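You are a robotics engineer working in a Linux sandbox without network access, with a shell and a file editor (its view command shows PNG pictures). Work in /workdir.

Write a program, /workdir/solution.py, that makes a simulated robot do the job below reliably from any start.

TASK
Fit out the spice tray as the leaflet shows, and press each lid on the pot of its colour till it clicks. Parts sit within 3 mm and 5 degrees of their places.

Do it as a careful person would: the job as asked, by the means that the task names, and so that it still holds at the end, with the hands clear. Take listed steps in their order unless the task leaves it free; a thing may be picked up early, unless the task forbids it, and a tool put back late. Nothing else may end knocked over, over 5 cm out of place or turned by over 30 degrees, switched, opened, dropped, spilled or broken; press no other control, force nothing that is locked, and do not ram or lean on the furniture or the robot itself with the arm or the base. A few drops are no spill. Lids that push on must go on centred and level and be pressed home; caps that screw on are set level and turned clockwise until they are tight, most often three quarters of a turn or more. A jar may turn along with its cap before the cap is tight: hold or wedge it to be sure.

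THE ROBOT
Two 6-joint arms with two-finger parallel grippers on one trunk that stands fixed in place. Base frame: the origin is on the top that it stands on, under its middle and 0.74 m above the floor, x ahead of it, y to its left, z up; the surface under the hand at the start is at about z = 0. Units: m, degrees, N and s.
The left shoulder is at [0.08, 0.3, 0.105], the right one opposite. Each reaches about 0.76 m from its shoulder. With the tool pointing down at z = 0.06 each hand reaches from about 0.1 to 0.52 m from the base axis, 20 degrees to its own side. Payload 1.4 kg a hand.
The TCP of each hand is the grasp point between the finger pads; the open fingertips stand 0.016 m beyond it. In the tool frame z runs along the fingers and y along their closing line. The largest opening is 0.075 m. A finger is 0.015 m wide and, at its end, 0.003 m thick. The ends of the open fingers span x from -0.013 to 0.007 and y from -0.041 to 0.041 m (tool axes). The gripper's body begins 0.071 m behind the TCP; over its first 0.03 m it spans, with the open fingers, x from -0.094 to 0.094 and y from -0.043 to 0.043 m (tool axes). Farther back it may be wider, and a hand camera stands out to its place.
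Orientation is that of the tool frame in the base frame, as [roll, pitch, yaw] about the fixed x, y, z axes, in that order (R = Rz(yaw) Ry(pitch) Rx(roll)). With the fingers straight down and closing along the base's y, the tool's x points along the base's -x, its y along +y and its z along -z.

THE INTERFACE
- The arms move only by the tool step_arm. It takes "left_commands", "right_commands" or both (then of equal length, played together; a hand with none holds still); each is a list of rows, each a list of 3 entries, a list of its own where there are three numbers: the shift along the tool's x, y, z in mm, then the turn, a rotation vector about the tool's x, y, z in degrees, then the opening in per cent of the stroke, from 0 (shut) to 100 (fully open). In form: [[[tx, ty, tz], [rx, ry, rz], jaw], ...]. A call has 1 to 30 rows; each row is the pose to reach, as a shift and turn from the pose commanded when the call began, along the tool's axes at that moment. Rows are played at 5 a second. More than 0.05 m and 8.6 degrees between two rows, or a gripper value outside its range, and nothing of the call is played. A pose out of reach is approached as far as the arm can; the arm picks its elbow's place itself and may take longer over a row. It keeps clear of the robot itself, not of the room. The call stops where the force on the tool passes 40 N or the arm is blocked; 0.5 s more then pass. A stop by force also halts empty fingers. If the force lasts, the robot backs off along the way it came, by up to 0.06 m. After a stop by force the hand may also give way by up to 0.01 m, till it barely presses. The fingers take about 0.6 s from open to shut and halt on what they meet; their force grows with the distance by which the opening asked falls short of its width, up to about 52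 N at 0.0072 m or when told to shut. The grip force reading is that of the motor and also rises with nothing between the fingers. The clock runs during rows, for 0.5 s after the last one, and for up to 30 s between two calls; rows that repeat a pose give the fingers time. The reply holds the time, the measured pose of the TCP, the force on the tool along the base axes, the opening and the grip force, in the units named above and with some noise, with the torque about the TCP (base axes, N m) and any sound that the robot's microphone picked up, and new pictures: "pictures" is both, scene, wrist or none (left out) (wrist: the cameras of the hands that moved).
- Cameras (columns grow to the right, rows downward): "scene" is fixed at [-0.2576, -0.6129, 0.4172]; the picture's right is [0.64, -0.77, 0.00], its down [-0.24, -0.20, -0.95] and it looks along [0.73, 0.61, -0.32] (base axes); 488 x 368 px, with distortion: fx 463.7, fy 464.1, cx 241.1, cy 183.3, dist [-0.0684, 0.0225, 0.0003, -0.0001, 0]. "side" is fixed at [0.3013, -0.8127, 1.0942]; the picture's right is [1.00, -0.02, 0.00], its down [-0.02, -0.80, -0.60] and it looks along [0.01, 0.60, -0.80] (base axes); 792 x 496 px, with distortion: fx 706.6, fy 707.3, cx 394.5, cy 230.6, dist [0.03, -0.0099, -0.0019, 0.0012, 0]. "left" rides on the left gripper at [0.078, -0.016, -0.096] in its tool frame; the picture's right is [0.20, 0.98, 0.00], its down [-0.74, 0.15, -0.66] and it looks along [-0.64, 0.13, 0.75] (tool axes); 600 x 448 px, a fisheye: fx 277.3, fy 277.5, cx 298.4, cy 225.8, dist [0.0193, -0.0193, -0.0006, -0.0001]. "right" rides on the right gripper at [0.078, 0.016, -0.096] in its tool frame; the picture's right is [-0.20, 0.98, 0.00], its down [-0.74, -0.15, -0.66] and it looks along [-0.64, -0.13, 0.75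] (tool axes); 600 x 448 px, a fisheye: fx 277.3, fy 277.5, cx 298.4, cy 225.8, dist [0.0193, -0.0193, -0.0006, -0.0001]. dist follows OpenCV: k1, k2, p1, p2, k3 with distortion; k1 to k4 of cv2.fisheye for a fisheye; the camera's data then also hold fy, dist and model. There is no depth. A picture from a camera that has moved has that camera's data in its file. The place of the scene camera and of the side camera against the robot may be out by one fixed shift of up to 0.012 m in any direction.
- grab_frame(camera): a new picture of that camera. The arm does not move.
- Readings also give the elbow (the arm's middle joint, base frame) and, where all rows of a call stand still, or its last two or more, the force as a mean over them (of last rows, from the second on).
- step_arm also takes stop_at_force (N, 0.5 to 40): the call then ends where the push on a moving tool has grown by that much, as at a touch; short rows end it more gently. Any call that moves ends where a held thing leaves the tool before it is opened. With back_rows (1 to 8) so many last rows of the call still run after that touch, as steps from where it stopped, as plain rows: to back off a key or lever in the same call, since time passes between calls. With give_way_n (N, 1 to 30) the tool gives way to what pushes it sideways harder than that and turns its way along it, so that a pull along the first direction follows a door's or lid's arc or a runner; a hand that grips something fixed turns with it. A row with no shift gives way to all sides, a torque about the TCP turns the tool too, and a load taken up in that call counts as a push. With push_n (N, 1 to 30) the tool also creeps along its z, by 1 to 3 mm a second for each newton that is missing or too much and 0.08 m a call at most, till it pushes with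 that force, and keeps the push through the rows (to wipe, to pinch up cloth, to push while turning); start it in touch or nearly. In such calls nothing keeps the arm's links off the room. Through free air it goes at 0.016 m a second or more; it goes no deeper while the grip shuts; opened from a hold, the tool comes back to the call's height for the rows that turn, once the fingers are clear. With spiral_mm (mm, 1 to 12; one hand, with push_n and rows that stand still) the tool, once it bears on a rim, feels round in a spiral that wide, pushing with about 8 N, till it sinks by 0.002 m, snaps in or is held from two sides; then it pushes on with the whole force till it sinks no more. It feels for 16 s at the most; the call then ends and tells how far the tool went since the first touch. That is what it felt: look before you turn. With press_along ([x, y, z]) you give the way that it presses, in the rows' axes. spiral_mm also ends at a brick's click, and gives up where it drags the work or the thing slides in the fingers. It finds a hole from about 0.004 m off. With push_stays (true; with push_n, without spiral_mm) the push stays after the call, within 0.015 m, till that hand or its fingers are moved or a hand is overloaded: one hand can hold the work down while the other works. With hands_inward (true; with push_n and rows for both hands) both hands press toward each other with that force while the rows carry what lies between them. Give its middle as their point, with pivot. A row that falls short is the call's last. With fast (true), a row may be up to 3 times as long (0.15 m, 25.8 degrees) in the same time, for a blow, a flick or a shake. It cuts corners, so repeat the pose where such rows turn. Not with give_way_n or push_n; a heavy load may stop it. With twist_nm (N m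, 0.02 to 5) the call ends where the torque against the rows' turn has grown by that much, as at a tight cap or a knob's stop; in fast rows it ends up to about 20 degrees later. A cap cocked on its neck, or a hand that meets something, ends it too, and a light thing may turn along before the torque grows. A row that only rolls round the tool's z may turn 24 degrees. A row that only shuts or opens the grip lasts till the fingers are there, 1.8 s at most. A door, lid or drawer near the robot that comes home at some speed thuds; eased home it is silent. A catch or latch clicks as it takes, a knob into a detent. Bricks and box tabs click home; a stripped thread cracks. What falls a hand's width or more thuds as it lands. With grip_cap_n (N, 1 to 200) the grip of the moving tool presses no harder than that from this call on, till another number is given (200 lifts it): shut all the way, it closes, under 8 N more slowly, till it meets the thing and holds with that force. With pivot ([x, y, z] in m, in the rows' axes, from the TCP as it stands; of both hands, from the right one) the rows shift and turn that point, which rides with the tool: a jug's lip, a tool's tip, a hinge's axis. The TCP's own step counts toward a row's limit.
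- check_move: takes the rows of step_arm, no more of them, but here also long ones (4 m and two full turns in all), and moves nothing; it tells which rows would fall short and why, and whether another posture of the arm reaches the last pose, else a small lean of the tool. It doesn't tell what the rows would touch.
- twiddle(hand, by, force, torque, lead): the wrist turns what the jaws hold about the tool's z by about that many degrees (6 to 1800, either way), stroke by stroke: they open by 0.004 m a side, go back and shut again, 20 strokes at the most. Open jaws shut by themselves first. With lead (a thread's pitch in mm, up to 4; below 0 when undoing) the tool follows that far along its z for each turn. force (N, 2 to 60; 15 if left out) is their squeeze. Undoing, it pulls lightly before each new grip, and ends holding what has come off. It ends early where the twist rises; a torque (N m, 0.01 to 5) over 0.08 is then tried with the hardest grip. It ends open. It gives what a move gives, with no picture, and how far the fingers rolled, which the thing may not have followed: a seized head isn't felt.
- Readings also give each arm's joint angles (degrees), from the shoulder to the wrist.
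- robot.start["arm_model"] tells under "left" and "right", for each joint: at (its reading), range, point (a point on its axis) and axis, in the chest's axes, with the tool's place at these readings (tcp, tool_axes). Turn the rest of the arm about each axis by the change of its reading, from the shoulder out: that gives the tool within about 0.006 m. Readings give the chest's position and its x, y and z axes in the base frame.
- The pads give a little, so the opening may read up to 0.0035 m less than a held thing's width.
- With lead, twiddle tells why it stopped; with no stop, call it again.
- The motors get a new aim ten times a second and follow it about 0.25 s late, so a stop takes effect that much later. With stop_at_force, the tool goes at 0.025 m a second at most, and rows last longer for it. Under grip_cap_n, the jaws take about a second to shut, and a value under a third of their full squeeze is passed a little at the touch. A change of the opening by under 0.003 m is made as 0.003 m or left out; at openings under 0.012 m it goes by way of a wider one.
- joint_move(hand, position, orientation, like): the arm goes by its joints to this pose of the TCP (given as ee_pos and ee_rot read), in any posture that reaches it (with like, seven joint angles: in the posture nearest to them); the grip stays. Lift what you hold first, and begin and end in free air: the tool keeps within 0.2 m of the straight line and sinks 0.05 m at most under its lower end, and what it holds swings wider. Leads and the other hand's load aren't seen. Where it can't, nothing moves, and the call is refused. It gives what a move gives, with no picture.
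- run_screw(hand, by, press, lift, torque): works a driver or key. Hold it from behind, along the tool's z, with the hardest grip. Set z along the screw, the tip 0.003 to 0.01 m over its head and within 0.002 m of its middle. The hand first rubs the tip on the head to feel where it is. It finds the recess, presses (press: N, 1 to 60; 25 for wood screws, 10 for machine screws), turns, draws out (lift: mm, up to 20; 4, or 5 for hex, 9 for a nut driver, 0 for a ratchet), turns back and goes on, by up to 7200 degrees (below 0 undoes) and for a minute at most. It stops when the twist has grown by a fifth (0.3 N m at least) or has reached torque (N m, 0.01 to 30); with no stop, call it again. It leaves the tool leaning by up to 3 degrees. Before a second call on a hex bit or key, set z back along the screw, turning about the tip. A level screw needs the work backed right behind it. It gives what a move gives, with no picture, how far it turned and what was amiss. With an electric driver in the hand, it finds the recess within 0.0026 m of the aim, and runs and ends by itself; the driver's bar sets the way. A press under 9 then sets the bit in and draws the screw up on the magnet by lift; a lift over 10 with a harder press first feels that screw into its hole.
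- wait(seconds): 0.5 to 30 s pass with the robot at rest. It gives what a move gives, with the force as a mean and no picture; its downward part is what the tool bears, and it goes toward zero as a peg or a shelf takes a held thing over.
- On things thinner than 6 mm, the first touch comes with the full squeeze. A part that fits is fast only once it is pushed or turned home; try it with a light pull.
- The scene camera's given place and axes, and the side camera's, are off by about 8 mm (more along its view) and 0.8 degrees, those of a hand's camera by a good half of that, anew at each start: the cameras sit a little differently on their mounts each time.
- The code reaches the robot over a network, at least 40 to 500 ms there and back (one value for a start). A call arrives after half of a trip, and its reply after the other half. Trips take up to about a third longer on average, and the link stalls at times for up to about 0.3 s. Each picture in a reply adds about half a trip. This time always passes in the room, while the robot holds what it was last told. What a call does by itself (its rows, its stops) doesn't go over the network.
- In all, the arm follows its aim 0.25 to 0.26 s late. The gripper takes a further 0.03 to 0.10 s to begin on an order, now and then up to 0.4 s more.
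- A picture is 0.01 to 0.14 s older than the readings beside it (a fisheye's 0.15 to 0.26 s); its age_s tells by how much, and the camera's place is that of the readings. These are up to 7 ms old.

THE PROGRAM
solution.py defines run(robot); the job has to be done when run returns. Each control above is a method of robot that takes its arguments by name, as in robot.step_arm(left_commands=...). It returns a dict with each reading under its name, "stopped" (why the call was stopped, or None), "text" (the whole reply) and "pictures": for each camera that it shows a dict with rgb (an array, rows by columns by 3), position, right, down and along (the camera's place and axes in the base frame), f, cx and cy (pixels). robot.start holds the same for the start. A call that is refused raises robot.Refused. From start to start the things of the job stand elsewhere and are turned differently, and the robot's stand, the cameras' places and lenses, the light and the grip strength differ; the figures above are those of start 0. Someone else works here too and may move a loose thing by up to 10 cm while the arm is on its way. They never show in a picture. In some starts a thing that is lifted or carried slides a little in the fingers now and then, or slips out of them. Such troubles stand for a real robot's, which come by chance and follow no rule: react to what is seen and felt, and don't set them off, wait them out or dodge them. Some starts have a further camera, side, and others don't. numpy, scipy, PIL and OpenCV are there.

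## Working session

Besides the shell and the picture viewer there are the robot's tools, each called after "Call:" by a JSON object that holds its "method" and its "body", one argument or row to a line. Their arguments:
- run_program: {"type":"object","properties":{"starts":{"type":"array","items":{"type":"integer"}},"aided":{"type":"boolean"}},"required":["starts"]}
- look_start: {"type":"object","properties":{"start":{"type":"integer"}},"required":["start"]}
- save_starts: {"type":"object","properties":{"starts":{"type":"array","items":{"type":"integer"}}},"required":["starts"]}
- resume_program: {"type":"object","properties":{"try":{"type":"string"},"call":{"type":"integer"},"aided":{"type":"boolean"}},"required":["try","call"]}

Start 0 reads:
clock: 0.0
left_ee_pos: [0.3956, 0.297, 0.1154]
left_ee_rot: [-179.8, -1.7, -180.0]
left_contact_force: [0.5, -0.5, -0.6]
left_ft_torque: [0.01, 0.01, 0.0]
left_gripper_width: 0.075
left_grip_force: 0.1
left_joint angles: [0.4, 25.8, 0.0, 75.4, 80.5, 89.8, 0.4]
left_elbow: [0.1949, 0.2989, 0.343]
right_ee_pos: [0.3961, -0.2971, 0.1224]
right_ee_rot: [179.8, -2.0, 180.0]
right_contact_force: [0.1, -0.7, 0.3]
right_ft_torque: [-0.02, 0.05, 0.0]
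right_gripper_width: 0.075
right_grip_force: 0.1
right_joint angles: [0.3, 26.4, 0.0, 73.0, 82.7, 89.8, 0.4]
right_elbow: [0.1971, -0.299, 0.3419]
chest position: [0.0, 0.0, 0.105]
chest axes: [[1.0, 0.0, 0.0], [0.0, 1.0, 0.0], [0.0, 0.0, 1.0]]
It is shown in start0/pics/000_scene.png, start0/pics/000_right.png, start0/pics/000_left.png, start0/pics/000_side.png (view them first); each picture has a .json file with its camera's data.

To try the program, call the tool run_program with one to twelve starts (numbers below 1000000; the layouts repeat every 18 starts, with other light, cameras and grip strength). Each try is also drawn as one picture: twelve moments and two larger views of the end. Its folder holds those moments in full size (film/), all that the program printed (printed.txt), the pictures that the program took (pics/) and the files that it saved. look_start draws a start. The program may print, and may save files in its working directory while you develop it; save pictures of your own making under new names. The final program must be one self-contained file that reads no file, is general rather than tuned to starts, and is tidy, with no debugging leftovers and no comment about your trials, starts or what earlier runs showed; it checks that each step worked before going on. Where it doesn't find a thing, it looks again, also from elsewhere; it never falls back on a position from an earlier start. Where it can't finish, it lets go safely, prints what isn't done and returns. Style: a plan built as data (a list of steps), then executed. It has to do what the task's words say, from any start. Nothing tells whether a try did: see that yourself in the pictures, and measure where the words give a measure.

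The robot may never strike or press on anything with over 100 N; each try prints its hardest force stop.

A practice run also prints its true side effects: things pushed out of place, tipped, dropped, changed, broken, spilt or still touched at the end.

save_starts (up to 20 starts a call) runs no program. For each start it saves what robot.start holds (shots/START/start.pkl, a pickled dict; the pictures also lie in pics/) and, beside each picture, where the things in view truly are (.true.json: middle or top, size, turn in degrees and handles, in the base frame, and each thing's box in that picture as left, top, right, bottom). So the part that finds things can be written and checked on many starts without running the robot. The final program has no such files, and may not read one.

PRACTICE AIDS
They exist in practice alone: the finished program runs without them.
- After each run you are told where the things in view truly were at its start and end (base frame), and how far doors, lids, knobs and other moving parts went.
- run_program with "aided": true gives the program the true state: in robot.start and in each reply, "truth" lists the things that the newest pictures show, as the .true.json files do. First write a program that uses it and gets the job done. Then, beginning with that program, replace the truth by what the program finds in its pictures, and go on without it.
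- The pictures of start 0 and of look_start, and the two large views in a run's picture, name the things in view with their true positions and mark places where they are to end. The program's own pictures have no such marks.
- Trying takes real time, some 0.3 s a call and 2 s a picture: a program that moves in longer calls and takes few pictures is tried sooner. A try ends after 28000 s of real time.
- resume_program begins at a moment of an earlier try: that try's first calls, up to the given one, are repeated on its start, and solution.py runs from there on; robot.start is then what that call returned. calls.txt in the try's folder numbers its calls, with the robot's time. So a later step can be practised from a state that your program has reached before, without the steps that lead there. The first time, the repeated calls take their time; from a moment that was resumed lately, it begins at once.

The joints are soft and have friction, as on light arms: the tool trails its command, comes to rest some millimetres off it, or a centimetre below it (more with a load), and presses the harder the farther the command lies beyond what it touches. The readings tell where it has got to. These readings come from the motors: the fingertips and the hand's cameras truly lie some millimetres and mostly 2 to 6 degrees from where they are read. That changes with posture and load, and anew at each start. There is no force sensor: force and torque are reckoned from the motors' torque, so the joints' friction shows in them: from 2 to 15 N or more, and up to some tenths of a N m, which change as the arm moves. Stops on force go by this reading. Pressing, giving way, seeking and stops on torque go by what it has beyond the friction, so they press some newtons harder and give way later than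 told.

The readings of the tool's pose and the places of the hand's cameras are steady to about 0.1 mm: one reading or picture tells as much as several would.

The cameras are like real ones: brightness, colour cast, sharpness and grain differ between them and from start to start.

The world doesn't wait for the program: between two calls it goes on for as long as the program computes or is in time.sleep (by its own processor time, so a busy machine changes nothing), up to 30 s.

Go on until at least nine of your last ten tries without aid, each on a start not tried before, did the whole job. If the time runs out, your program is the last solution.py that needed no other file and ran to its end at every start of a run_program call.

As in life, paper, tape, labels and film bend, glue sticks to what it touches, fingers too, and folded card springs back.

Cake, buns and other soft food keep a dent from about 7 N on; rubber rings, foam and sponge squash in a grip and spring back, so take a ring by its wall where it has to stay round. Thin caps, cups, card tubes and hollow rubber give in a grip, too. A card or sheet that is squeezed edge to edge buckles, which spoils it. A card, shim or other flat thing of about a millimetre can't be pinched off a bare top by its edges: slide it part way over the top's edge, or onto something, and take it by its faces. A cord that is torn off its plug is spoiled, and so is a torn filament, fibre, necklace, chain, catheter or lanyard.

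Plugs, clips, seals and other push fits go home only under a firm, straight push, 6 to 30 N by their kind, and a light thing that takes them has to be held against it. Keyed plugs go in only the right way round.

```bash
cd /workdir; ls -laR . | head -50; for f in start0/pics/*.json; do echo $f; cat $f; echo; done; nproc; free -g; python3 -c "import cv2, scipy, numpy, sys; print(cv2.__version__, scipy.__version__, numpy.__version__, sys.version)"
```

```text
.:
total 16
drwxr-xr-x  4 agent agent 4096 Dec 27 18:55 .
drwxr-xr-x 22 root  root  4096 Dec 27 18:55 ..
drwxr-xr-x  2 agent agent 4096 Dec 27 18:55 pics
drwxr-xr-x  3 agent agent 4096 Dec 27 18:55 start0

./pics:
total 8
drwxr-xr-x 2 agent agent 4096 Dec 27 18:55 .
drwxr-xr-x 4 agent agent 4096 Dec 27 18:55 ..

./start0:
total 12
drwxr-xr-x 3 agent agent 4096 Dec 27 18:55 .
drwxr-xr-x 4 agent agent 4096 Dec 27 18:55 ..
drwxr-xr-x 2 agent agent 4096 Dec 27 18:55 pics

./start0/pics:
total 1588
drwxr-xr-x 2 agent agent   4096 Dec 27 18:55 .
drwxr-xr-x 3 agent agent   4096 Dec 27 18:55 ..
-rw-r--r-- 1 agent agent    276 Jan  1  1970 000_left.json
-rw-r--r-- 1 agent agent 346314 Jan  1  1970 000_left.png
-rw-r--r-- 1 agent agent    276 Jan  1  1970 000_right.json
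-rw-r--r-- 1 agent agent 359645 Jan  1  1970 000_right.png
-rw-r--r-- 1 agent agent    278 Jan  1  1970 000_scene.json
-rw-r--r-- 1 agent agent 272370 Jan  1  1970 000_scene.png
-rw-r--r-- 1 agent agent    275 Jan  1  1970 000_side.json
-rw-r--r-- 1 agent agent 614975 Jan  1  1970 000_side.png
start0/pics/000_left.json
{"position": [0.3203, 0.2812, 0.2147], "right": [-0.2024, 0.9793, 0.0033], "down": [0.7567, 0.1543, 0.6354], "along": [0.6218, 0.1311, -0.7722], "f": 277.3, "cx": 298.4, "cy": 225.8, "fy": 277.5, "dist": [0.0193, -0.0193, -0.0006, -0.0001], "model": "fisheye", "age_s": 0.242}
start0/pics/000_right.json
{"position": [0.3221, -0.2819, 0.2223], "right": [0.204, 0.979, -0.0037], "down": [0.7599, -0.1559, 0.631], "along": [0.6172, -0.1316, -0.7758], "f": 277.3, "cx": 298.4, "cy": 225.8, "fy": 277.5, "dist": [0.0193, -0.0193, -0.0006, -0.0001], "model": "fisheye", "age_s": 0.172}
start0/pics/000_scene.json
{"position": [-0.2576, -0.6129, 0.4172], "right": [0.6381, -0.7699, 0.0], "down": [-0.2433, -0.2016, -0.9488], "along": [0.7305, 0.6054, -0.316], "f": 463.7, "cx": 241.1, "cy": 183.3, "fy": 464.1, "dist": [-0.0684, 0.0225, 0.0003, -0.0001, 0], "model": "radial", "age_s": 0.042}
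start0/pics/000_side.json
{"position": [0.3013, -0.8127, 1.0942], "right": [0.9998, -0.021, 0.0], "down": [-0.0168, -0.8017, -0.5974], "along": [0.0125, 0.5973, -0.8019], "f": 706.6, "cx": 394.5, "cy": 230.6, "fy": 707.3, "dist": [0.03, -0.0099, -0.0019, 0.0012, 0], "model": "radial", "age_s": 0.053}
2
               total        used        free      shared  buff/cache   available
Mem:               3           0           3           0           0           3
Swap:              0           0           0
4.12.0 1.16.1 2.3.5 3.13.15 (main, Aug  5 2026, 12:25:43) [GCC 15.3.0]
```

View /workdir/start0/pics/000_scene.png

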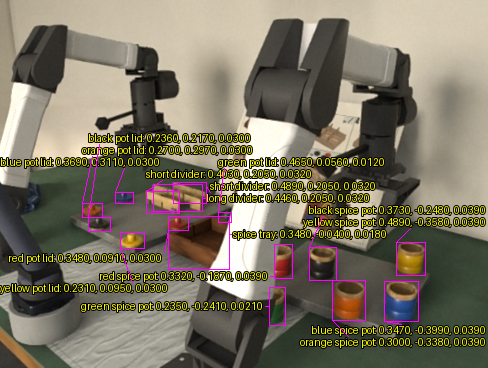

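View /workdir/start0/pics/000_side.png

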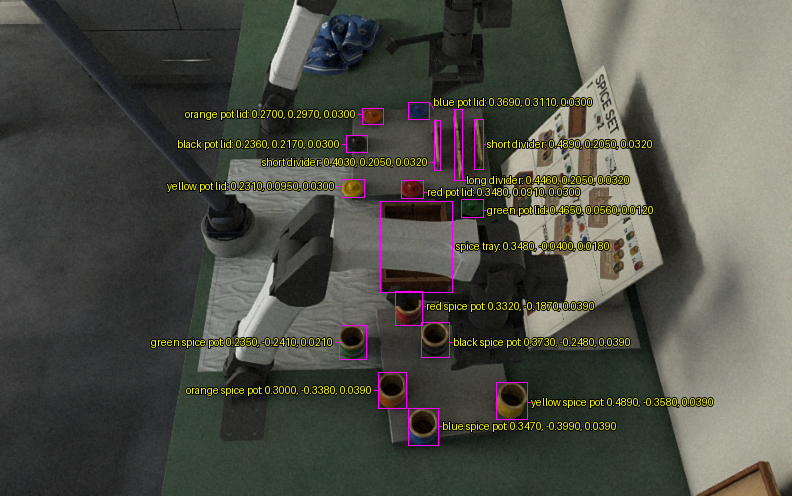

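View /workdir/start0/pics/000_left.png

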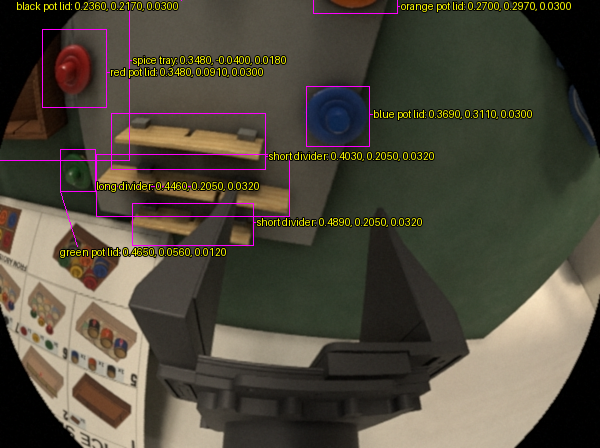

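View /workdir/start0/pics/000_right.png

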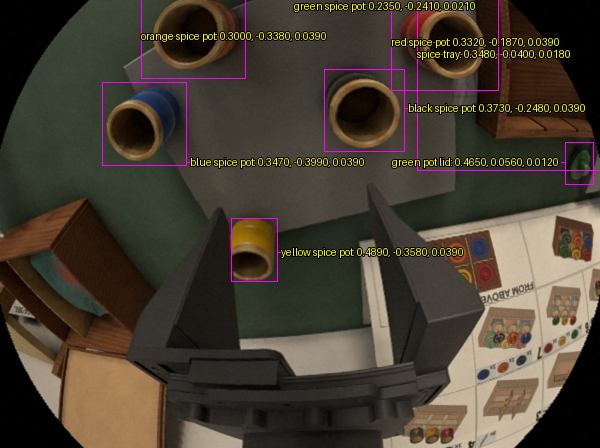

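Call:
{"method": "save_starts", "body": {
  "starts": [0,1,2,3,4,5,6,7,8,9,10,11,12,13,14,15,16,17]
}}

```text
shots/0: start.pkl, pics/000_scene.true.json, pics/000_right.true.json, pics/000_left.true.json, pics/000_side.true.json
shots/1: start.pkl, pics/000_scene.true.json, pics/000_right.true.json, pics/000_left.true.json, pics/000_side.true.json
shots/2: start.pkl, pics/000_scene.true.json, pics/000_right.true.json, pics/000_left.true.json, pics/000_side.true.json
shots/3: start.pkl, pics/000_scene.true.json, pics/000_right.true.json, pics/000_left.true.json, pics/000_side.true.json
shots/4: start.pkl, pics/000_scene.true.json, pics/000_right.true.json, pics/000_left.true.json, pics/000_side.true.json
shots/5: start.pkl, pics/000_scene.true.json, pics/000_right.true.json, pics/000_left.true.json, pics/000_side.true.json
shots/6: start.pkl, pics/000_scene.true.json, pics/000_right.true.json, pics/000_left.true.json, pics/000_side.true.json
shots/7: start.pkl, pics/000_scene.true.json, pics/000_right.true.json, pics/000_left.true.json, pics/000_side.true.json
shots/8: start.pkl, pics/000_scene.true.json, pics/000_right.true.json, pics/000_left.true.json, pics/000_side.true.json
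shots/9: start.pkl, pics/000_scene.true.json, pics/000_right.true.json, pics/000_left.true.json, pics/000_side.true.json
shots/10: start.pkl, pics/000_scene.true.json, pics/000_right.true.json, pics/000_left.true.json, pics/000_side.true.json
shots/11: start.pkl, pics/000_scene.true.json, pics/000_right.true.json, pics/000_left.true.json, pics/000_side.true.json
shots/12: start.pkl, pics/000_scene.true.json, pics/000_right.true.json, pics/000_left.true.json, pics/000_side.true.json
shots/13: start.pkl, pics/000_scene.true.json, pics/000_right.true.json, pics/000_left.true.json, pics/000_side.true.json
shots/14: start.pkl, pics/000_scene.true.json, pics/000_right.true.json, pics/000_left.true.json, pics/000_side.true.json
shots/15: start.pkl, pics/000_scene.true.json, pics/000_right.true.json, pics/000_left.true.json, pics/000_side.true.json
shots/16: start.pkl, pics/000_scene.true.json, pics/000_right.true.json, pics/000_left.true.json, pics/000_side.true.json
shots/17: start.pkl, pics/000_scene.true.json, pics/000_right.true.json, pics/000_left.true.json, pics/000_side.true.json
```

```bash
cd /workdir; ls shots/0 shots/0/pics; cat shots/0/pics/000_side.true.json; python3 -c "
import pickle
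s=pickle.load(open('shots/0/start.pkl','rb'))
for k,v in s.items():
    if k=='pictures':
        for c,p in v.items(): print(c,{a:(b if a!='rgb' else b.shape) for a,b in p.items()})
    else: print(k,':',v)
"
```

```text
shots/0:
pics
start.pkl

shots/0/pics:
000_left.json
000_left.png
000_left.true.json
000_right.json
000_right.png
000_right.true.json
000_scene.json
000_scene.png
000_scene.true.json
000_side.json
000_side.png
000_side.true.json
{"time_s": 0.0, "things": [{"name": "spice tray", "centre": [0.348, -0.04, 0.018], "size": [0.182, 0.126, 0.036], "yaw": -90.0, "tilt": 0, "foot_top_z": [0.0, 0.036], "box": [380, 201, 452, 292]}, {"name": "long divider", "centre": [0.446, 0.205, 0.032], "size": [0.171, 0.004, 0.028], "yaw": -90.0, "tilt": 0, "foot_top_z": [0.018, 0.046], "box": [454, 109, 462, 180]}, {"name": "short divider", "centre": [0.403, 0.205, 0.032], "size": [0.115, 0.004, 0.028], "yaw": -90.0, "tilt": 0, "foot_top_z": [0.018, 0.046], "box": [434, 120, 440, 170]}, {"name": "short divider", "centre": [0.489, 0.205, 0.032], "size": [0.115, 0.004, 0.028], "yaw": -90.0, "tilt": 0, "foot_top_z": [0.018, 0.046], "box": [474, 119, 483, 169]}, {"name": "red spice pot", "centre": [0.332, -0.187, 0.039], "size": [0.044, 0.044, 0.042], "yaw": 176.0, "tilt": 0, "foot_top_z": [0.018, 0.06], "box": [395, 291, 422, 325]}, {"name": "yellow spice pot", "centre": [0.489, -0.358, 0.039], "size": [0.044, 0.044, 0.042], "yaw": 177.0, "tilt": 0, "foot_top_z": [0.018, 0.06], "box": [496, 382, 527, 419]}, {"name": "green spice pot", "centre": [0.235, -0.241, 0.021], "size": [0.044, 0.044, 0.042], "yaw": 114.0, "tilt": 0, "foot_top_z": [0.0, 0.042], "box": [339, 325, 366, 359]}, {"name": "blue spice pot", "centre": [0.347, -0.399, 0.039], "size": [0.044, 0.044, 0.042], "yaw":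 8.0, "tilt": 0, "foot_top_z": [0.018, 0.06], "box": [408, 408, 438, 445]}, {"name": "orange spice pot", "centre": [0.3, -0.338, 0.039], "size": [0.044, 0.044, 0.042], "yaw": 162.0, "tilt": 0, "foot_top_z": [0.018, 0.06], "box": [378, 372, 406, 408]}, {"name": "black spice pot", "centre": [0.373, -0.248, 0.039], "size": [0.044, 0.044, 0.042], "yaw": -83.0, "tilt": 0, "foot_top_z": [0.018, 0.06], "box": [421, 322, 449, 357]}, {"name": "red pot lid", "centre": [0.348, 0.091, 0.03], "size": [0.044, 0.044, 0.023], "yaw": 81.0, "tilt": 0, "foot_top_z": [0.018, 0.041], "box": [401, 180, 423, 198]}, {"name": "yellow pot lid", "centre": [0.231, 0.095, 0.03], "size": [0.044, 0.044, 0.023], "yaw": 169.0, "tilt": 0, "foot_top_z": [0.018, 0.041], "box": [341, 179, 364, 197]}, {"name": "green pot lid", "centre": [0.465, 0.056, 0.012], "size": [0.044, 0.044, 0.023], "yaw": -142.0, "tilt": 0, "foot_top_z": [0.0, 0.023], "box": [461, 199, 483, 217]}, {"name": "blue pot lid", "centre": [0.369, 0.311, 0.03], "size": [0.044, 0.044, 0.023], "yaw": -132.0, "tilt": 0, "foot_top_z": [0.018, 0.041], "box": [408, 102, 429, 119]}, {"name": "orange pot lid", "centre": [0.27, 0.297, 0.03], "size": [0.044, 0.044, 0.023], "yaw": -104.0, "tilt": 0, "foot_top_z": [0.018, 0.041], "box": [362, 108, 383, 124]}, {"name": "black pot lid", "centre": [0.236, 0.217, 0.03], "size": [0.044, 0.044, 0.023], "yaw": 63.0, "tilt": 0, "foot_top_z": [0.018, 0.041], "box": [346, 135, 367, 152]}]}stopped : None
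text : clock: 0.0
left_ee_pos: [0.3956, 0.297, 0.1154]
left_ee_rot: [-179.8, -1.7, -180.0]
left_contact_force: [0.5, -0.5, -0.6]
left_ft_torque: [0.01, 0.01, 0.0]
left_gripper_width: 0.075
left_grip_force: 0.1
left_joint angles: [0.4, 25.8, 0.0, 75.4, 80.5, 89.8, 0.4]
left_elbow: [0.1949, 0.2989, 0.343]
right_ee_pos: [0.3961, -0.2971, 0.1224]
right_ee_rot: [179.8, -2.0, 180.0]
right_contact_force: [0.1, -0.7, 0.3]
right_ft_torque: [-0.02, 0.05, 0.0]
right_gripper_width: 0.075
right_grip_force: 0.1
right_joint angles: [0.3, 26.4, 0.0, 73.0, 82.7, 89.8, 0.4]
right_elbow: [0.1971, -0.299, 0.3419]
chest position: [0.0, 0.0, 0.105]
chest axes: [[1.0, 0.0, 0.0], [0.0, 1.0, 0.0], [0.0, 0.0, 1.0]]
clock : 0.0
left_ee_pos : [0.3956, 0.297, 0.1154]
left_ee_rot : [-179.8, -1.7, -180.0]
left_contact_force : [0.5, -0.5, -0.6]
left_ft_torque : [0.01, 0.01, 0.0]
left_gripper_width : 0.075
left_grip_force : 0.1
left_joint angles : [0.4, 25.8, 0.0, 75.4, 80.5, 89.8, 0.4]
left_elbow : [0.1949, 0.2989, 0.343]
right_ee_pos : [0.3961, -0.2971, 0.1224]
right_ee_rot : [179.8, -2.0, 180.0]
right_contact_force : [0.1, -0.7, 0.3]
right_ft_torque : [-0.02, 0.05, 0.0]
right_gripper_width : 0.075
right_grip_force : 0.1
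right_joint angles : [0.3, 26.4, 0.0, 73.0, 82.7, 89.8, 0.4]
right_elbow : [0.1971, -0.299, 0.3419]
chest position : [0.0, 0.0, 0.105]
chest axes : [[1.0, 0.0, 0.0], [0.0, 1.0, 0.0], [0.0, 0.0, 1.0]]
scene {'position': array([-0.2576, -0.6129,  0.4172]), 'right': array([ 0.6381, -0.7699,  0.    ]), 'down': array([-0.2433, -0.2016, -0.9488]), 'along': array([ 0.7305,  0.6054, -0.316 ]), 'f': 463.7, 'cx': 241.1, 'cy': 183.3, 'fy': 464.1, 'dist': array([-0.0684,  0.0225,  0.0003, -0.0001,  0.    ]), 'model': 'radial', 'age_s': 0.042, 'rgb': (368, 488, 3)}
right {'position': array([ 0.3221, -0.2819,  0.2223]), 'right': array([ 0.204 ,  0.979 , -0.0037]), 'down': array([ 0.7599, -0.1559,  0.631 ]), 'along': array([ 0.6172, -0.1316, -0.7758]), 'f': 277.3, 'cx': 298.4, 'cy': 225.8, 'fy': 277.5, 'dist': array([ 0.0193, -0.0193, -0.0006, -0.0001]), 'model': 'fisheye', 'age_s': 0.172, 'rgb': (448, 600, 3)}
left {'position': array([0.3203, 0.2812, 0.2147]), 'right': array([-0.2024,  0.9793,  0.0033]), 'down': array([0.7567, 0.1543, 0.6354]), 'along': array([ 0.6218,  0.1311, -0.7722]), 'f': 277.3, 'cx': 298.4, 'cy': 225.8, 'fy': 277.5, 'dist': array([ 0.0193, -0.0193, -0.0006, -0.0001]), 'model': 'fisheye', 'age_s': 0.242, 'rgb': (448, 600, 3)}
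side {'position': array([ 0.3013, -0.8127,  1.0942]), 'right': array([ 0.9998, -0.021 ,  0.    ]), 'down': array([-0.0168, -0.8017, -0.5974]), 'along': array([ 0.0125,  0.5973, -0.8019]), 'f': 706.6, 'cx': 394.5, 'cy': 230.6, 'fy': 707.3, 'dist': array([ 0.03  , -0.0099, -0.0019,  0.0012,  0.    ]), 'model': 'radial', 'age_s': 0.053, 'rgb': (496, 792, 3)}
arm_model : {'left': {'at': [0.37, 25.76, 0.0, 75.4, 80.52, 89.81, 0.37], 'range': [[-148.0, 173.0], [-88.0, 118.0], [0.0, 0.0], [2.0, 175.0], [-88.0, 88.0], [2.0, 178.0], [-118.0, 118.0]], 'point': [[0.06, 0.3, -0.0409], [0.08, 0.2998, 0.0], [0.08, 0.2998, 0.0], [0.1947, 0.2991, 0.2378], [0.4467, 0.2975, 0.2492], [0.484, 0.2972, 0.1741], [0.4435, 0.2974, 0.14]], 'axis': [[0.0, 0.0, -1.0], [0.0065, 1.0, 0.0], [0.0, 0.0, 0.0], [0.0065, 1.0, 0.0], [0.0065, 1.0, 0.0], [0.9996, -0.0065, -0.0293], [0.0293, 0.0031, 0.9996]], 'slides': [False, False, False, False, False, False, False], 'tcp': [0.3957, 0.297, 0.0103], 'tool_axes': [[-0.9996, 0.0001, 0.0293], [0.0, 1.0, -0.0031], [-0.0293, -0.0031, -0.9996]]}, 'right': {'at': [0.34, 26.35, 0.0, 72.95, 82.69, 89.82, 0.37], 'range': [[-148.0, 173.0], [-88.0, 118.0], [0.0, 0.0], [2.0, 175.0], [-88.0, 88.0], [2.0, 178.0], [-118.0, 118.0]], 'point': [[0.06, -0.3, -0.0409], [0.08, -0.2999, 0.0], [0.08, -0.2999, 0.0], [0.1972, -0.2992, 0.2366], [0.4487, -0.2976, 0.2562], [0.4856, -0.2975, 0.1808], [0.4449, -0.2976, 0.1469]], 'axis': [[0.0, 0.0, 1.0], [-0.006, 1.0, 0.0], [0.0, 0.0, 0.0], [-0.006, 1.0, 0.0], [-0.006, 1.0, 0.0], [-0.9994, -0.006, 0.0349], [-0.0349, 0.0029, -0.9994]], 'slides': [False, False, False, False, False, False, False], 'tcp': [0.3963, -0.2972, 0.0176], 'tool_axes': [[-0.9994, 0.0004, 0.0349], [0.0005, 1.0, 0.0028], [-0.0349, 0.0029, -0.9994]]}}
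```

```bash
cd /workdir; cat > tools.py <<'EOF'
import pickle, json, numpy as np, cv2, glob, os
from PIL import Image
def load(s): return pickle.load(open(f'shots/{s}/start.pkl','rb'))
def truth(s):
    d={}
    for f in glob.glob(f'shots/{s}/pics/*.true.json'):
        for t in json.load(open(f))['things']:
            d[(t['name'],tuple(t['centre']))]=t
    return list(d.values())
def mosaic(ims,cols,out,scale=1):
    h=max(i.shape[0] for i in ims); w=max(i.shape[1] for i in ims)
    rows=(len(ims)+cols-1)//cols
    M=np.zeros((rows*h,cols*w,3),np.uint8)
    for k,i in enumerate(ims):
        M[k//cols*h:k//cols*h+i.shape[0],k%cols*w:k%cols*w+i.shape[1]]=i
    if scale!=1: M=cv2.resize(M,None,fx=scale,fy=scale,interpolation=cv2.INTER_AREA if scale<1 else cv2.INTER_CUBIC)
    Image.fromarray(M).save(out)
EOF
python3 -c "
from tools import *
for s in range(18):
    st=load(s)
    print('---',s,list(st['pictures']), st['left_ee_pos'], st['right_ee_pos'], st['chest position'], st['pictures']['scene']['position'], st['pictures']['side']['position'])
    for t in sorted(truth(s),key=lambda t:t['name'].split()[::-1]):
        print('   ',t['name'],t['centre'],t['size'],t['yaw'],t['foot_top_z'], {k:v for k,v in t.items() if k not in ('name','centre','size','yaw','foot_top_z','box','tilt')} or '')
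" > /tmp/all.txt; head -70 /tmp/all.txt; grep -e '---' -e tray /tmp/all.txt
python3 -c "
from tools import *
mosaic([load(s)['pictures']['side']['rgb'] for s in range(6)],2,'/tmp/a.png')
"
```

```text
--- 0 ['scene', 'right', 'left', 'side'] [0.3956, 0.297, 0.1154] [0.3961, -0.2971, 0.1224] [0.0, 0.0, 0.105] [-0.2576 -0.6129  0.4172] [ 0.3013 -0.8127  1.0942]
    long divider [0.446, 0.205, 0.032] [0.171, 0.004, 0.028] -90.0 [0.018, 0.046] 
    short divider [0.403, 0.205, 0.032] [0.115, 0.004, 0.028] -90.0 [0.018, 0.046] 
    short divider [0.489, 0.205, 0.032] [0.115, 0.004, 0.028] -90.0 [0.018, 0.046] 
    black pot lid [0.236, 0.217, 0.03] [0.044, 0.044, 0.023] 63.0 [0.018, 0.041] 
    blue pot lid [0.369, 0.311, 0.03] [0.044, 0.044, 0.023] -132.0 [0.018, 0.041] 
    green pot lid [0.465, 0.056, 0.012] [0.044, 0.044, 0.023] -142.0 [0.0, 0.023] 
    orange pot lid [0.27, 0.297, 0.03] [0.044, 0.044, 0.023] -104.0 [0.018, 0.041] 
    red pot lid [0.348, 0.091, 0.03] [0.044, 0.044, 0.023] 81.0 [0.018, 0.041] 
    yellow pot lid [0.231, 0.095, 0.03] [0.044, 0.044, 0.023] 169.0 [0.018, 0.041] 
    black spice pot [0.373, -0.248, 0.039] [0.044, 0.044, 0.042] -83.0 [0.018, 0.06] 
    blue spice pot [0.347, -0.399, 0.039] [0.044, 0.044, 0.042] 8.0 [0.018, 0.06] 
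    green spice pot [0.235, -0.241, 0.021] [0.044, 0.044, 0.042] 114.0 [0.0, 0.042] 
    orange spice pot [0.3, -0.338, 0.039] [0.044, 0.044, 0.042] 162.0 [0.018, 0.06] 
    red spice pot [0.332, -0.187, 0.039] [0.044, 0.044, 0.042] 176.0 [0.018, 0.06] 
    yellow spice pot [0.489, -0.358, 0.039] [0.044, 0.044, 0.042] 177.0 [0.018, 0.06] 
    spice tray [0.348, -0.04, 0.018] [0.182, 0.126, 0.036] -90.0 [0.0, 0.036] 
--- 1 ['scene', 'right', 'left', 'side'] [0.3976, 0.2967, 0.1045] [0.3984, -0.2973, 0.1205] [-0.0, 0.0001, 0.1049] [0.2982 0.8884 0.4682] [-0.5775 -0.8231  1.3576]
    long divider [0.446, 0.255, 0.032] [0.171, 0.004, 0.028] -90.0 [0.018, 0.046] 
    short divider [0.403, 0.255, 0.032] [0.115, 0.004, 0.028] -90.0 [0.018, 0.046] 
    short divider [0.489, 0.255, 0.032] [0.115, 0.004, 0.028] -90.0 [0.018, 0.046] 
    black pot lid [0.274, 0.266, 0.03] [0.044, 0.044, 0.023] 73.0 [0.018, 0.041] 
    blue pot lid [0.338, 0.331, 0.03] [0.044, 0.044, 0.023] -90.0 [0.018, 0.041] 
    green pot lid [0.214, 0.137, 0.02] [0.044, 0.044, 0.023] -73.0 [-0.009, 0.048] 
    orange pot lid [0.253, 0.367, 0.03] [0.044, 0.044, 0.023] 14.0 [0.018, 0.041] 
    red pot lid [0.295, 0.124, 0.021] [0.044, 0.044, 0.023] 5.0 [-0.006, 0.049] 
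    yellow pot lid [0.398, 0.161, 0.03] [0.044, 0.044, 0.023] 3.0 [0.018, 0.041] 
    black spice pot [0.329, -0.233, 0.039] [0.044, 0.044, 0.042] -117.0 [0.018, 0.06] 
    blue spice pot [0.371, -0.329, 0.039] [0.044, 0.044, 0.042] 9.0 [0.018, 0.06] 
    green spice pot [0.23, -0.13, 0.028] [0.044, 0.044, 0.042] 162.0 [-0.003, 0.06] 
    orange spice pot [0.427, -0.217, 0.039] [0.044, 0.044, 0.042] 141.0 [0.018, 0.06] 
    red spice pot [0.227, -0.216, 0.028] [0.044, 0.044, 0.042] -65.0 [-0.005, 0.061] 
    yellow spice pot [0.511, -0.314, 0.021] [0.044, 0.044, 0.042] -117.0 [0.0, 0.042] 
    spice tray [0.419, -0.005, 0.018] [0.182, 0.126, 0.036] -15.0 [0.0, 0.036] 
--- 2 ['scene', 'right', 'left', 'side'] [0.3979, 0.2973, 0.1046] [0.398, -0.2972, 0.1209] [0.0, -0.0, 0.105] [-0.4722  1.2984  0.7195] [-0.4746 -1.0946  1.2186]
    long divider [0.446, 0.205, 0.032] [0.171, 0.004, 0.028] -90.0 [0.018, 0.046] 
    short divider [0.403, 0.205, 0.032] [0.115, 0.004, 0.028] -90.0 [0.018, 0.046] 
    short divider [0.489, 0.205, 0.032] [0.115, 0.004, 0.028] -90.0 [0.018, 0.046] 
    black pot lid [0.231, 0.225, 0.03] [0.044, 0.044, 0.023] -90.0 [0.018, 0.041] 
    blue pot lid [0.338, 0.281, 0.03] [0.044, 0.044, 0.023] -90.0 [0.018, 0.041] 
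    green pot lid [0.289, 0.182, 0.03] [0.044, 0.044, 0.023] 89.0 [0.018, 0.041] 
    orange pot lid [0.251, 0.337, 0.021] [0.044, 0.044, 0.023] -36.0 [-0.011, 0.053] 
    red pot lid [0.405, 0.096, 0.03] [0.044, 0.044, 0.023] -91.0 [0.018, 0.041] 
    yellow pot lid [0.302, 0.11, 0.03] [0.044, 0.044, 0.023] 17.0 [0.018, 0.041] 
    black spice pot [0.462, -0.291, 0.039] [0.044, 0.044, 0.042] -81.0 [0.018, 0.06] 
    blue spice pot [0.288, -0.364, 0.039] [0.044, 0.044, 0.042] 38.0 [0.018, 0.06] 
    green spice pot [0.468, -0.131, 0.021] [0.044, 0.044, 0.042] -150.0 [0.0, 0.042] 
    orange spice pot [0.389, -0.242, 0.039] [0.044, 0.044, 0.042] -136.0 [0.018, 0.06] 
    red spice pot [0.288, -0.29, 0.039] [0.044, 0.044, 0.042] 123.0 [0.018, 0.06] 
    yellow spice pot [0.393, -0.463, 0.022] [0.044, 0.044, 0.042] -175.0 [-0.008, 0.051] 
    spice tray [0.332, -0.039, 0.018] [0.182, 0.126, 0.036] -95.0 [0.0, 0.036] 
--- 3 ['scene', 'right', 'left', 'side'] [0.3964, 0.2969, 0.1168] [0.3974, -0.2972, 0.1237] [-0.0, 0.0001, 0.1049] [ 0.1287 -0.7541  0.3097] [-0.7077 -1.3785  1.3456]
    long divider [0.446, 0.305, 0.032] [0.171, 0.004, 0.028] -90.0 [0.018, 0.046] 
    short divider [0.403, 0.305, 0.032] [0.115, 0.004, 0.028] -90.0 [0.018, 0.046] 
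    short divider [0.489, 0.305, 0.032] [0.115, 0.004, 0.028] -90.0 [0.018, 0.046] 
    black pot lid [0.262, 0.305, 0.03] [0.044, 0.044, 0.023] -90.0 [0.018, 0.041] 
    blue pot lid [0.324, 0.394, 0.03] [0.044, 0.044, 0.023] 6.0 [0.018, 0.041] 
    green pot lid [0.325, 0.303, 0.03] [0.044, 0.044, 0.023] -76.0 [0.018, 0.041] 
    orange pot lid [0.262, 0.381, 0.03] [0.044, 0.044, 0.023] -90.0 [0.018, 0.041] 
    red pot lid [0.362, 0.229, 0.03] [0.044, 0.044, 0.023] -94.0 [0.018, 0.041] 
    yellow pot lid [0.251, 0.235, 0.03] [0.044, 0.044, 0.023] 47.0 [0.018, 0.041] 
    black spice pot [0.23, -0.229, 0.021] [0.044, 0.044, 0.042] -12.0 [0.0, 0.042] 
    blue spice pot [0.34, -0.272, 0.039] [0.044, 0.044, 0.042] 177.0 [0.018, 0.06] 
    green spice pot [0.307, -0.16, 0.039] [0.044, 0.044, 0.042] 81.0 [0.018, 0.06] 
    orange spice pot [0.302, -0.038, 0.028] [0.044, 0.044, 0.042] 104.0 [-0.004, 0.061] 
    red spice pot [0.231, -0.154, 0.021] [0.044, 0.044, 0.042] 117.0 [0.0, 0.042] 
    yellow spice pot [0.493, -0.074, 0.028] [0.044, 0.044, 0.042] -7.0 [-0.002, 0.058] 
    spice tray [0.405, 0.084, 0.018] [0.182, 0.126, 0.036] 7.0 [0.0, 0.036] 
--- 4 ['scene', 'right', 'left', 'side'] [0.3961, 0.2967, 0.1138] [0.3978, -0.2967, 0.1207] [-0.0, 0.0002, 0.1049] [ 0.2423 -0.9287  0.3844] [-0.2068 -0.8903  1.5353]
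    long divider [0.444, 0.21, 0.032] [0.171, 0.004, 0.028] -88.0 [0.018, 0.046] 
--- 0 ['scene', 'right', 'left', 'side'] [0.3956, 0.297, 0.1154] [0.3961, -0.2971, 0.1224] [0.0, 0.0, 0.105] [-0.2576 -0.6129  0.4172] [ 0.3013 -0.8127  1.0942]
    spice tray [0.348, -0.04, 0.018] [0.182, 0.126, 0.036] -90.0 [0.0, 0.036] 
--- 1 ['scene', 'right', 'left', 'side'] [0.3976, 0.2967, 0.1045] [0.3984, -0.2973, 0.1205] [-0.0, 0.0001, 0.1049] [0.2982 0.8884 0.4682] [-0.5775 -0.8231  1.3576]
    spice tray [0.419, -0.005, 0.018] [0.182, 0.126, 0.036] -15.0 [0.0, 0.036] 
--- 2 ['scene', 'right', 'left', 'side'] [0.3979, 0.2973, 0.1046] [0.398, -0.2972, 0.1209] [0.0, -0.0, 0.105] [-0.4722  1.2984  0.7195] [-0.4746 -1.0946  1.2186]
    spice tray [0.332, -0.039, 0.018] [0.182, 0.126, 0.036] -95.0 [0.0, 0.036] 
--- 3 ['scene', 'right', 'left', 'side'] [0.3964, 0.2969, 0.1168] [0.3974, -0.2972, 0.1237] [-0.0, 0.0001, 0.1049] [ 0.1287 -0.7541  0.3097] [-0.7077 -1.3785  1.3456]
    spice tray [0.405, 0.084, 0.018] [0.182, 0.126, 0.036] 7.0 [0.0, 0.036] 
--- 4 ['scene', 'right', 'left', 'side'] [0.3961, 0.2967, 0.1138] [0.3978, -0.2967, 0.1207] [-0.0, 0.0002, 0.1049] [ 0.2423 -0.9287  0.3844] [-0.2068 -0.8903  1.5353]
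    spice tray [0.343, -0.035, 0.018] [0.182, 0.126, 0.036] -94.0 [0.0, 0.036] 
--- 5 ['scene', 'right', 'left', 'side'] [0.3979, 0.297, 0.1072] [0.399, -0.299, 0.1267] [-0.0, 0.0001, 0.105] [-0.5566 -0.8285  0.4871] [-0.2243 -0.3962  0.7775]
    spice tray [0.315, 0.066, 0.018] [0.182, 0.126, 0.036] -98.0 [0.0, 0.036] 
--- 6 ['scene', 'right', 'left', 'side'] [0.3955, 0.2971, 0.1151] [0.3981, -0.2971, 0.1206] [0.0, 0.0001, 0.105] [0.0919 0.7976 0.3422] [-0.9353  1.3343  1.2651]
    spice tray [0.295, -0.042, 0.018] [0.182, 0.126, 0.036] 170.0 [0.0, 0.036] 
--- 7 ['scene', 'right', 'left', 'side'] [0.3965, 0.2966, 0.1143] [0.3978, -0.2969, 0.1212] [-0.0, -0.0001, 0.1051] [-0.5496  1.3962  0.5115] [-0.1594 -0.4625  0.683 ]
    spice tray [0.33, 0.062, 0.018] [0.182, 0.126, 0.036] -101.0 [0.0, 0.036] 
--- 8 ['scene', 'right', 'left', 'side'] [0.3975, 0.2972, 0.1112] [0.3979, -0.2971, 0.1185] [0.0001, 0.0001, 0.1052] [ 0.1683 -0.8441  0.393 ] [-0.5536  0.8625  1.1543]
    spice tray [0.357, -0.016, 0.018] [0.182, 0.126, 0.036] -6.0 [0.0, 0.036] 
--- 9 ['scene', 'right', 'left', 'side'] [0.3968, 0.2967, 0.1136] [0.3982, -0.2972, 0.1205] [0.0001, 0.0001, 0.105] [-0.0263  1.2     0.4443] [-0.5616  1.1533  0.993 ]
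    spice tray [0.373, 0.044, 0.018] [0.182, 0.126, 0.036] -176.0 [0.0, 0.036] 
--- 10 ['scene', 'right', 'left', 'side'] [0.3987, 0.2971, 0.1206] [0.3959, -0.297, 0.1232] [0.0, -0.0, 0.1049] [0.071  1.2084 0.3903] [-0.3549 -0.7164  1.0547]
    spice tray [0.28, -0.041, 0.018] [0.182, 0.126, 0.036] 3.0 [0.0, 0.036] 
--- 11 ['scene', 'right', 'left', 'side'] [0.3983, 0.297, 0.1019] [0.3981, -0.2973, 0.1204] [0.0, 0.0, 0.105] [-0.2906 -0.5826  0.3955] [ 0.5848 -0.6344  1.1685]
    spice tray [0.354, -0.043, 0.018] [0.182, 0.126, 0.036] -87.0 [0.0, 0.036] 
--- 12 ['scene', 'right', 'left', 'side'] [0.3974, 0.2968, 0.1136] [0.3982, -0.2968, 0.1203] [0.0002, 0.0, 0.1047] [-0.7328 -1.1195  0.8332] [-0.0542 -0.6757  0.6614]
    spice tray [0.273, -0.036, 0.018] [0.182, 0.126, 0.036] -1.0 [0.0, 0.036] 
--- 13 ['scene', 'right', 'left', 'side'] [0.3977, 0.2974, 0.1117] [0.3983, -0.2972, 0.1196] [-0.0, 0.0, 0.1049] [-0.594  -0.8597  0.3747] [-0.0653 -0.7109  1.1463]
    spice tray [0.313, -0.003, 0.018] [0.182, 0.126, 0.036] -87.0 [0.0, 0.036] 
--- 14 ['scene', 'right', 'left', 'side'] [0.3948, 0.2971, 0.1151] [0.3966, -0.297, 0.1219] [0.0, -0.0001, 0.105] [ 0.1375 -0.9721  0.3899] [-0.025   0.3482  0.8907]
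    spice tray [0.348, -0.09, 0.018] [0.182, 0.126, 0.036] -90.0 [0.0, 0.036] 
--- 15 ['scene', 'right', 'left', 'side'] [0.3969, 0.2973, 0.1134] [0.3982, -0.2972, 0.1202] [0.0, -0.0, 0.1049] [ 0.2099 -0.8211  0.5102] [-0.378   0.7499  1.4351]
    spice tray [0.331, -0.037, 0.018] [0.182, 0.126, 0.036] -89.0 [0.0, 0.036] 
--- 16 ['scene', 'right', 'left', 'side'] [0.3964, 0.2967, 0.1143] [0.3975, -0.2974, 0.1211] [0.0001, 0.0001, 0.1051] [ 0.1203 -0.912   0.3613] [-0.0012 -0.7145  1.1815]
    spice tray [0.369, -0.115, 0.018] [0.182, 0.126, 0.036] 12.0 [0.0, 0.036] 
--- 17 ['scene', 'right', 'left', 'side'] [0.3979, 0.2972, 0.1167] [0.3983, -0.297, 0.1198] [-0.0, 0.0001, 0.105] [0.1123 0.8886 0.3335] [ 0.0038 -0.3504  0.8483]
    spice tray [0.348, 0.06, 0.018] [0.182, 0.126, 0.036] -90.0 [0.0, 0.036] 
```

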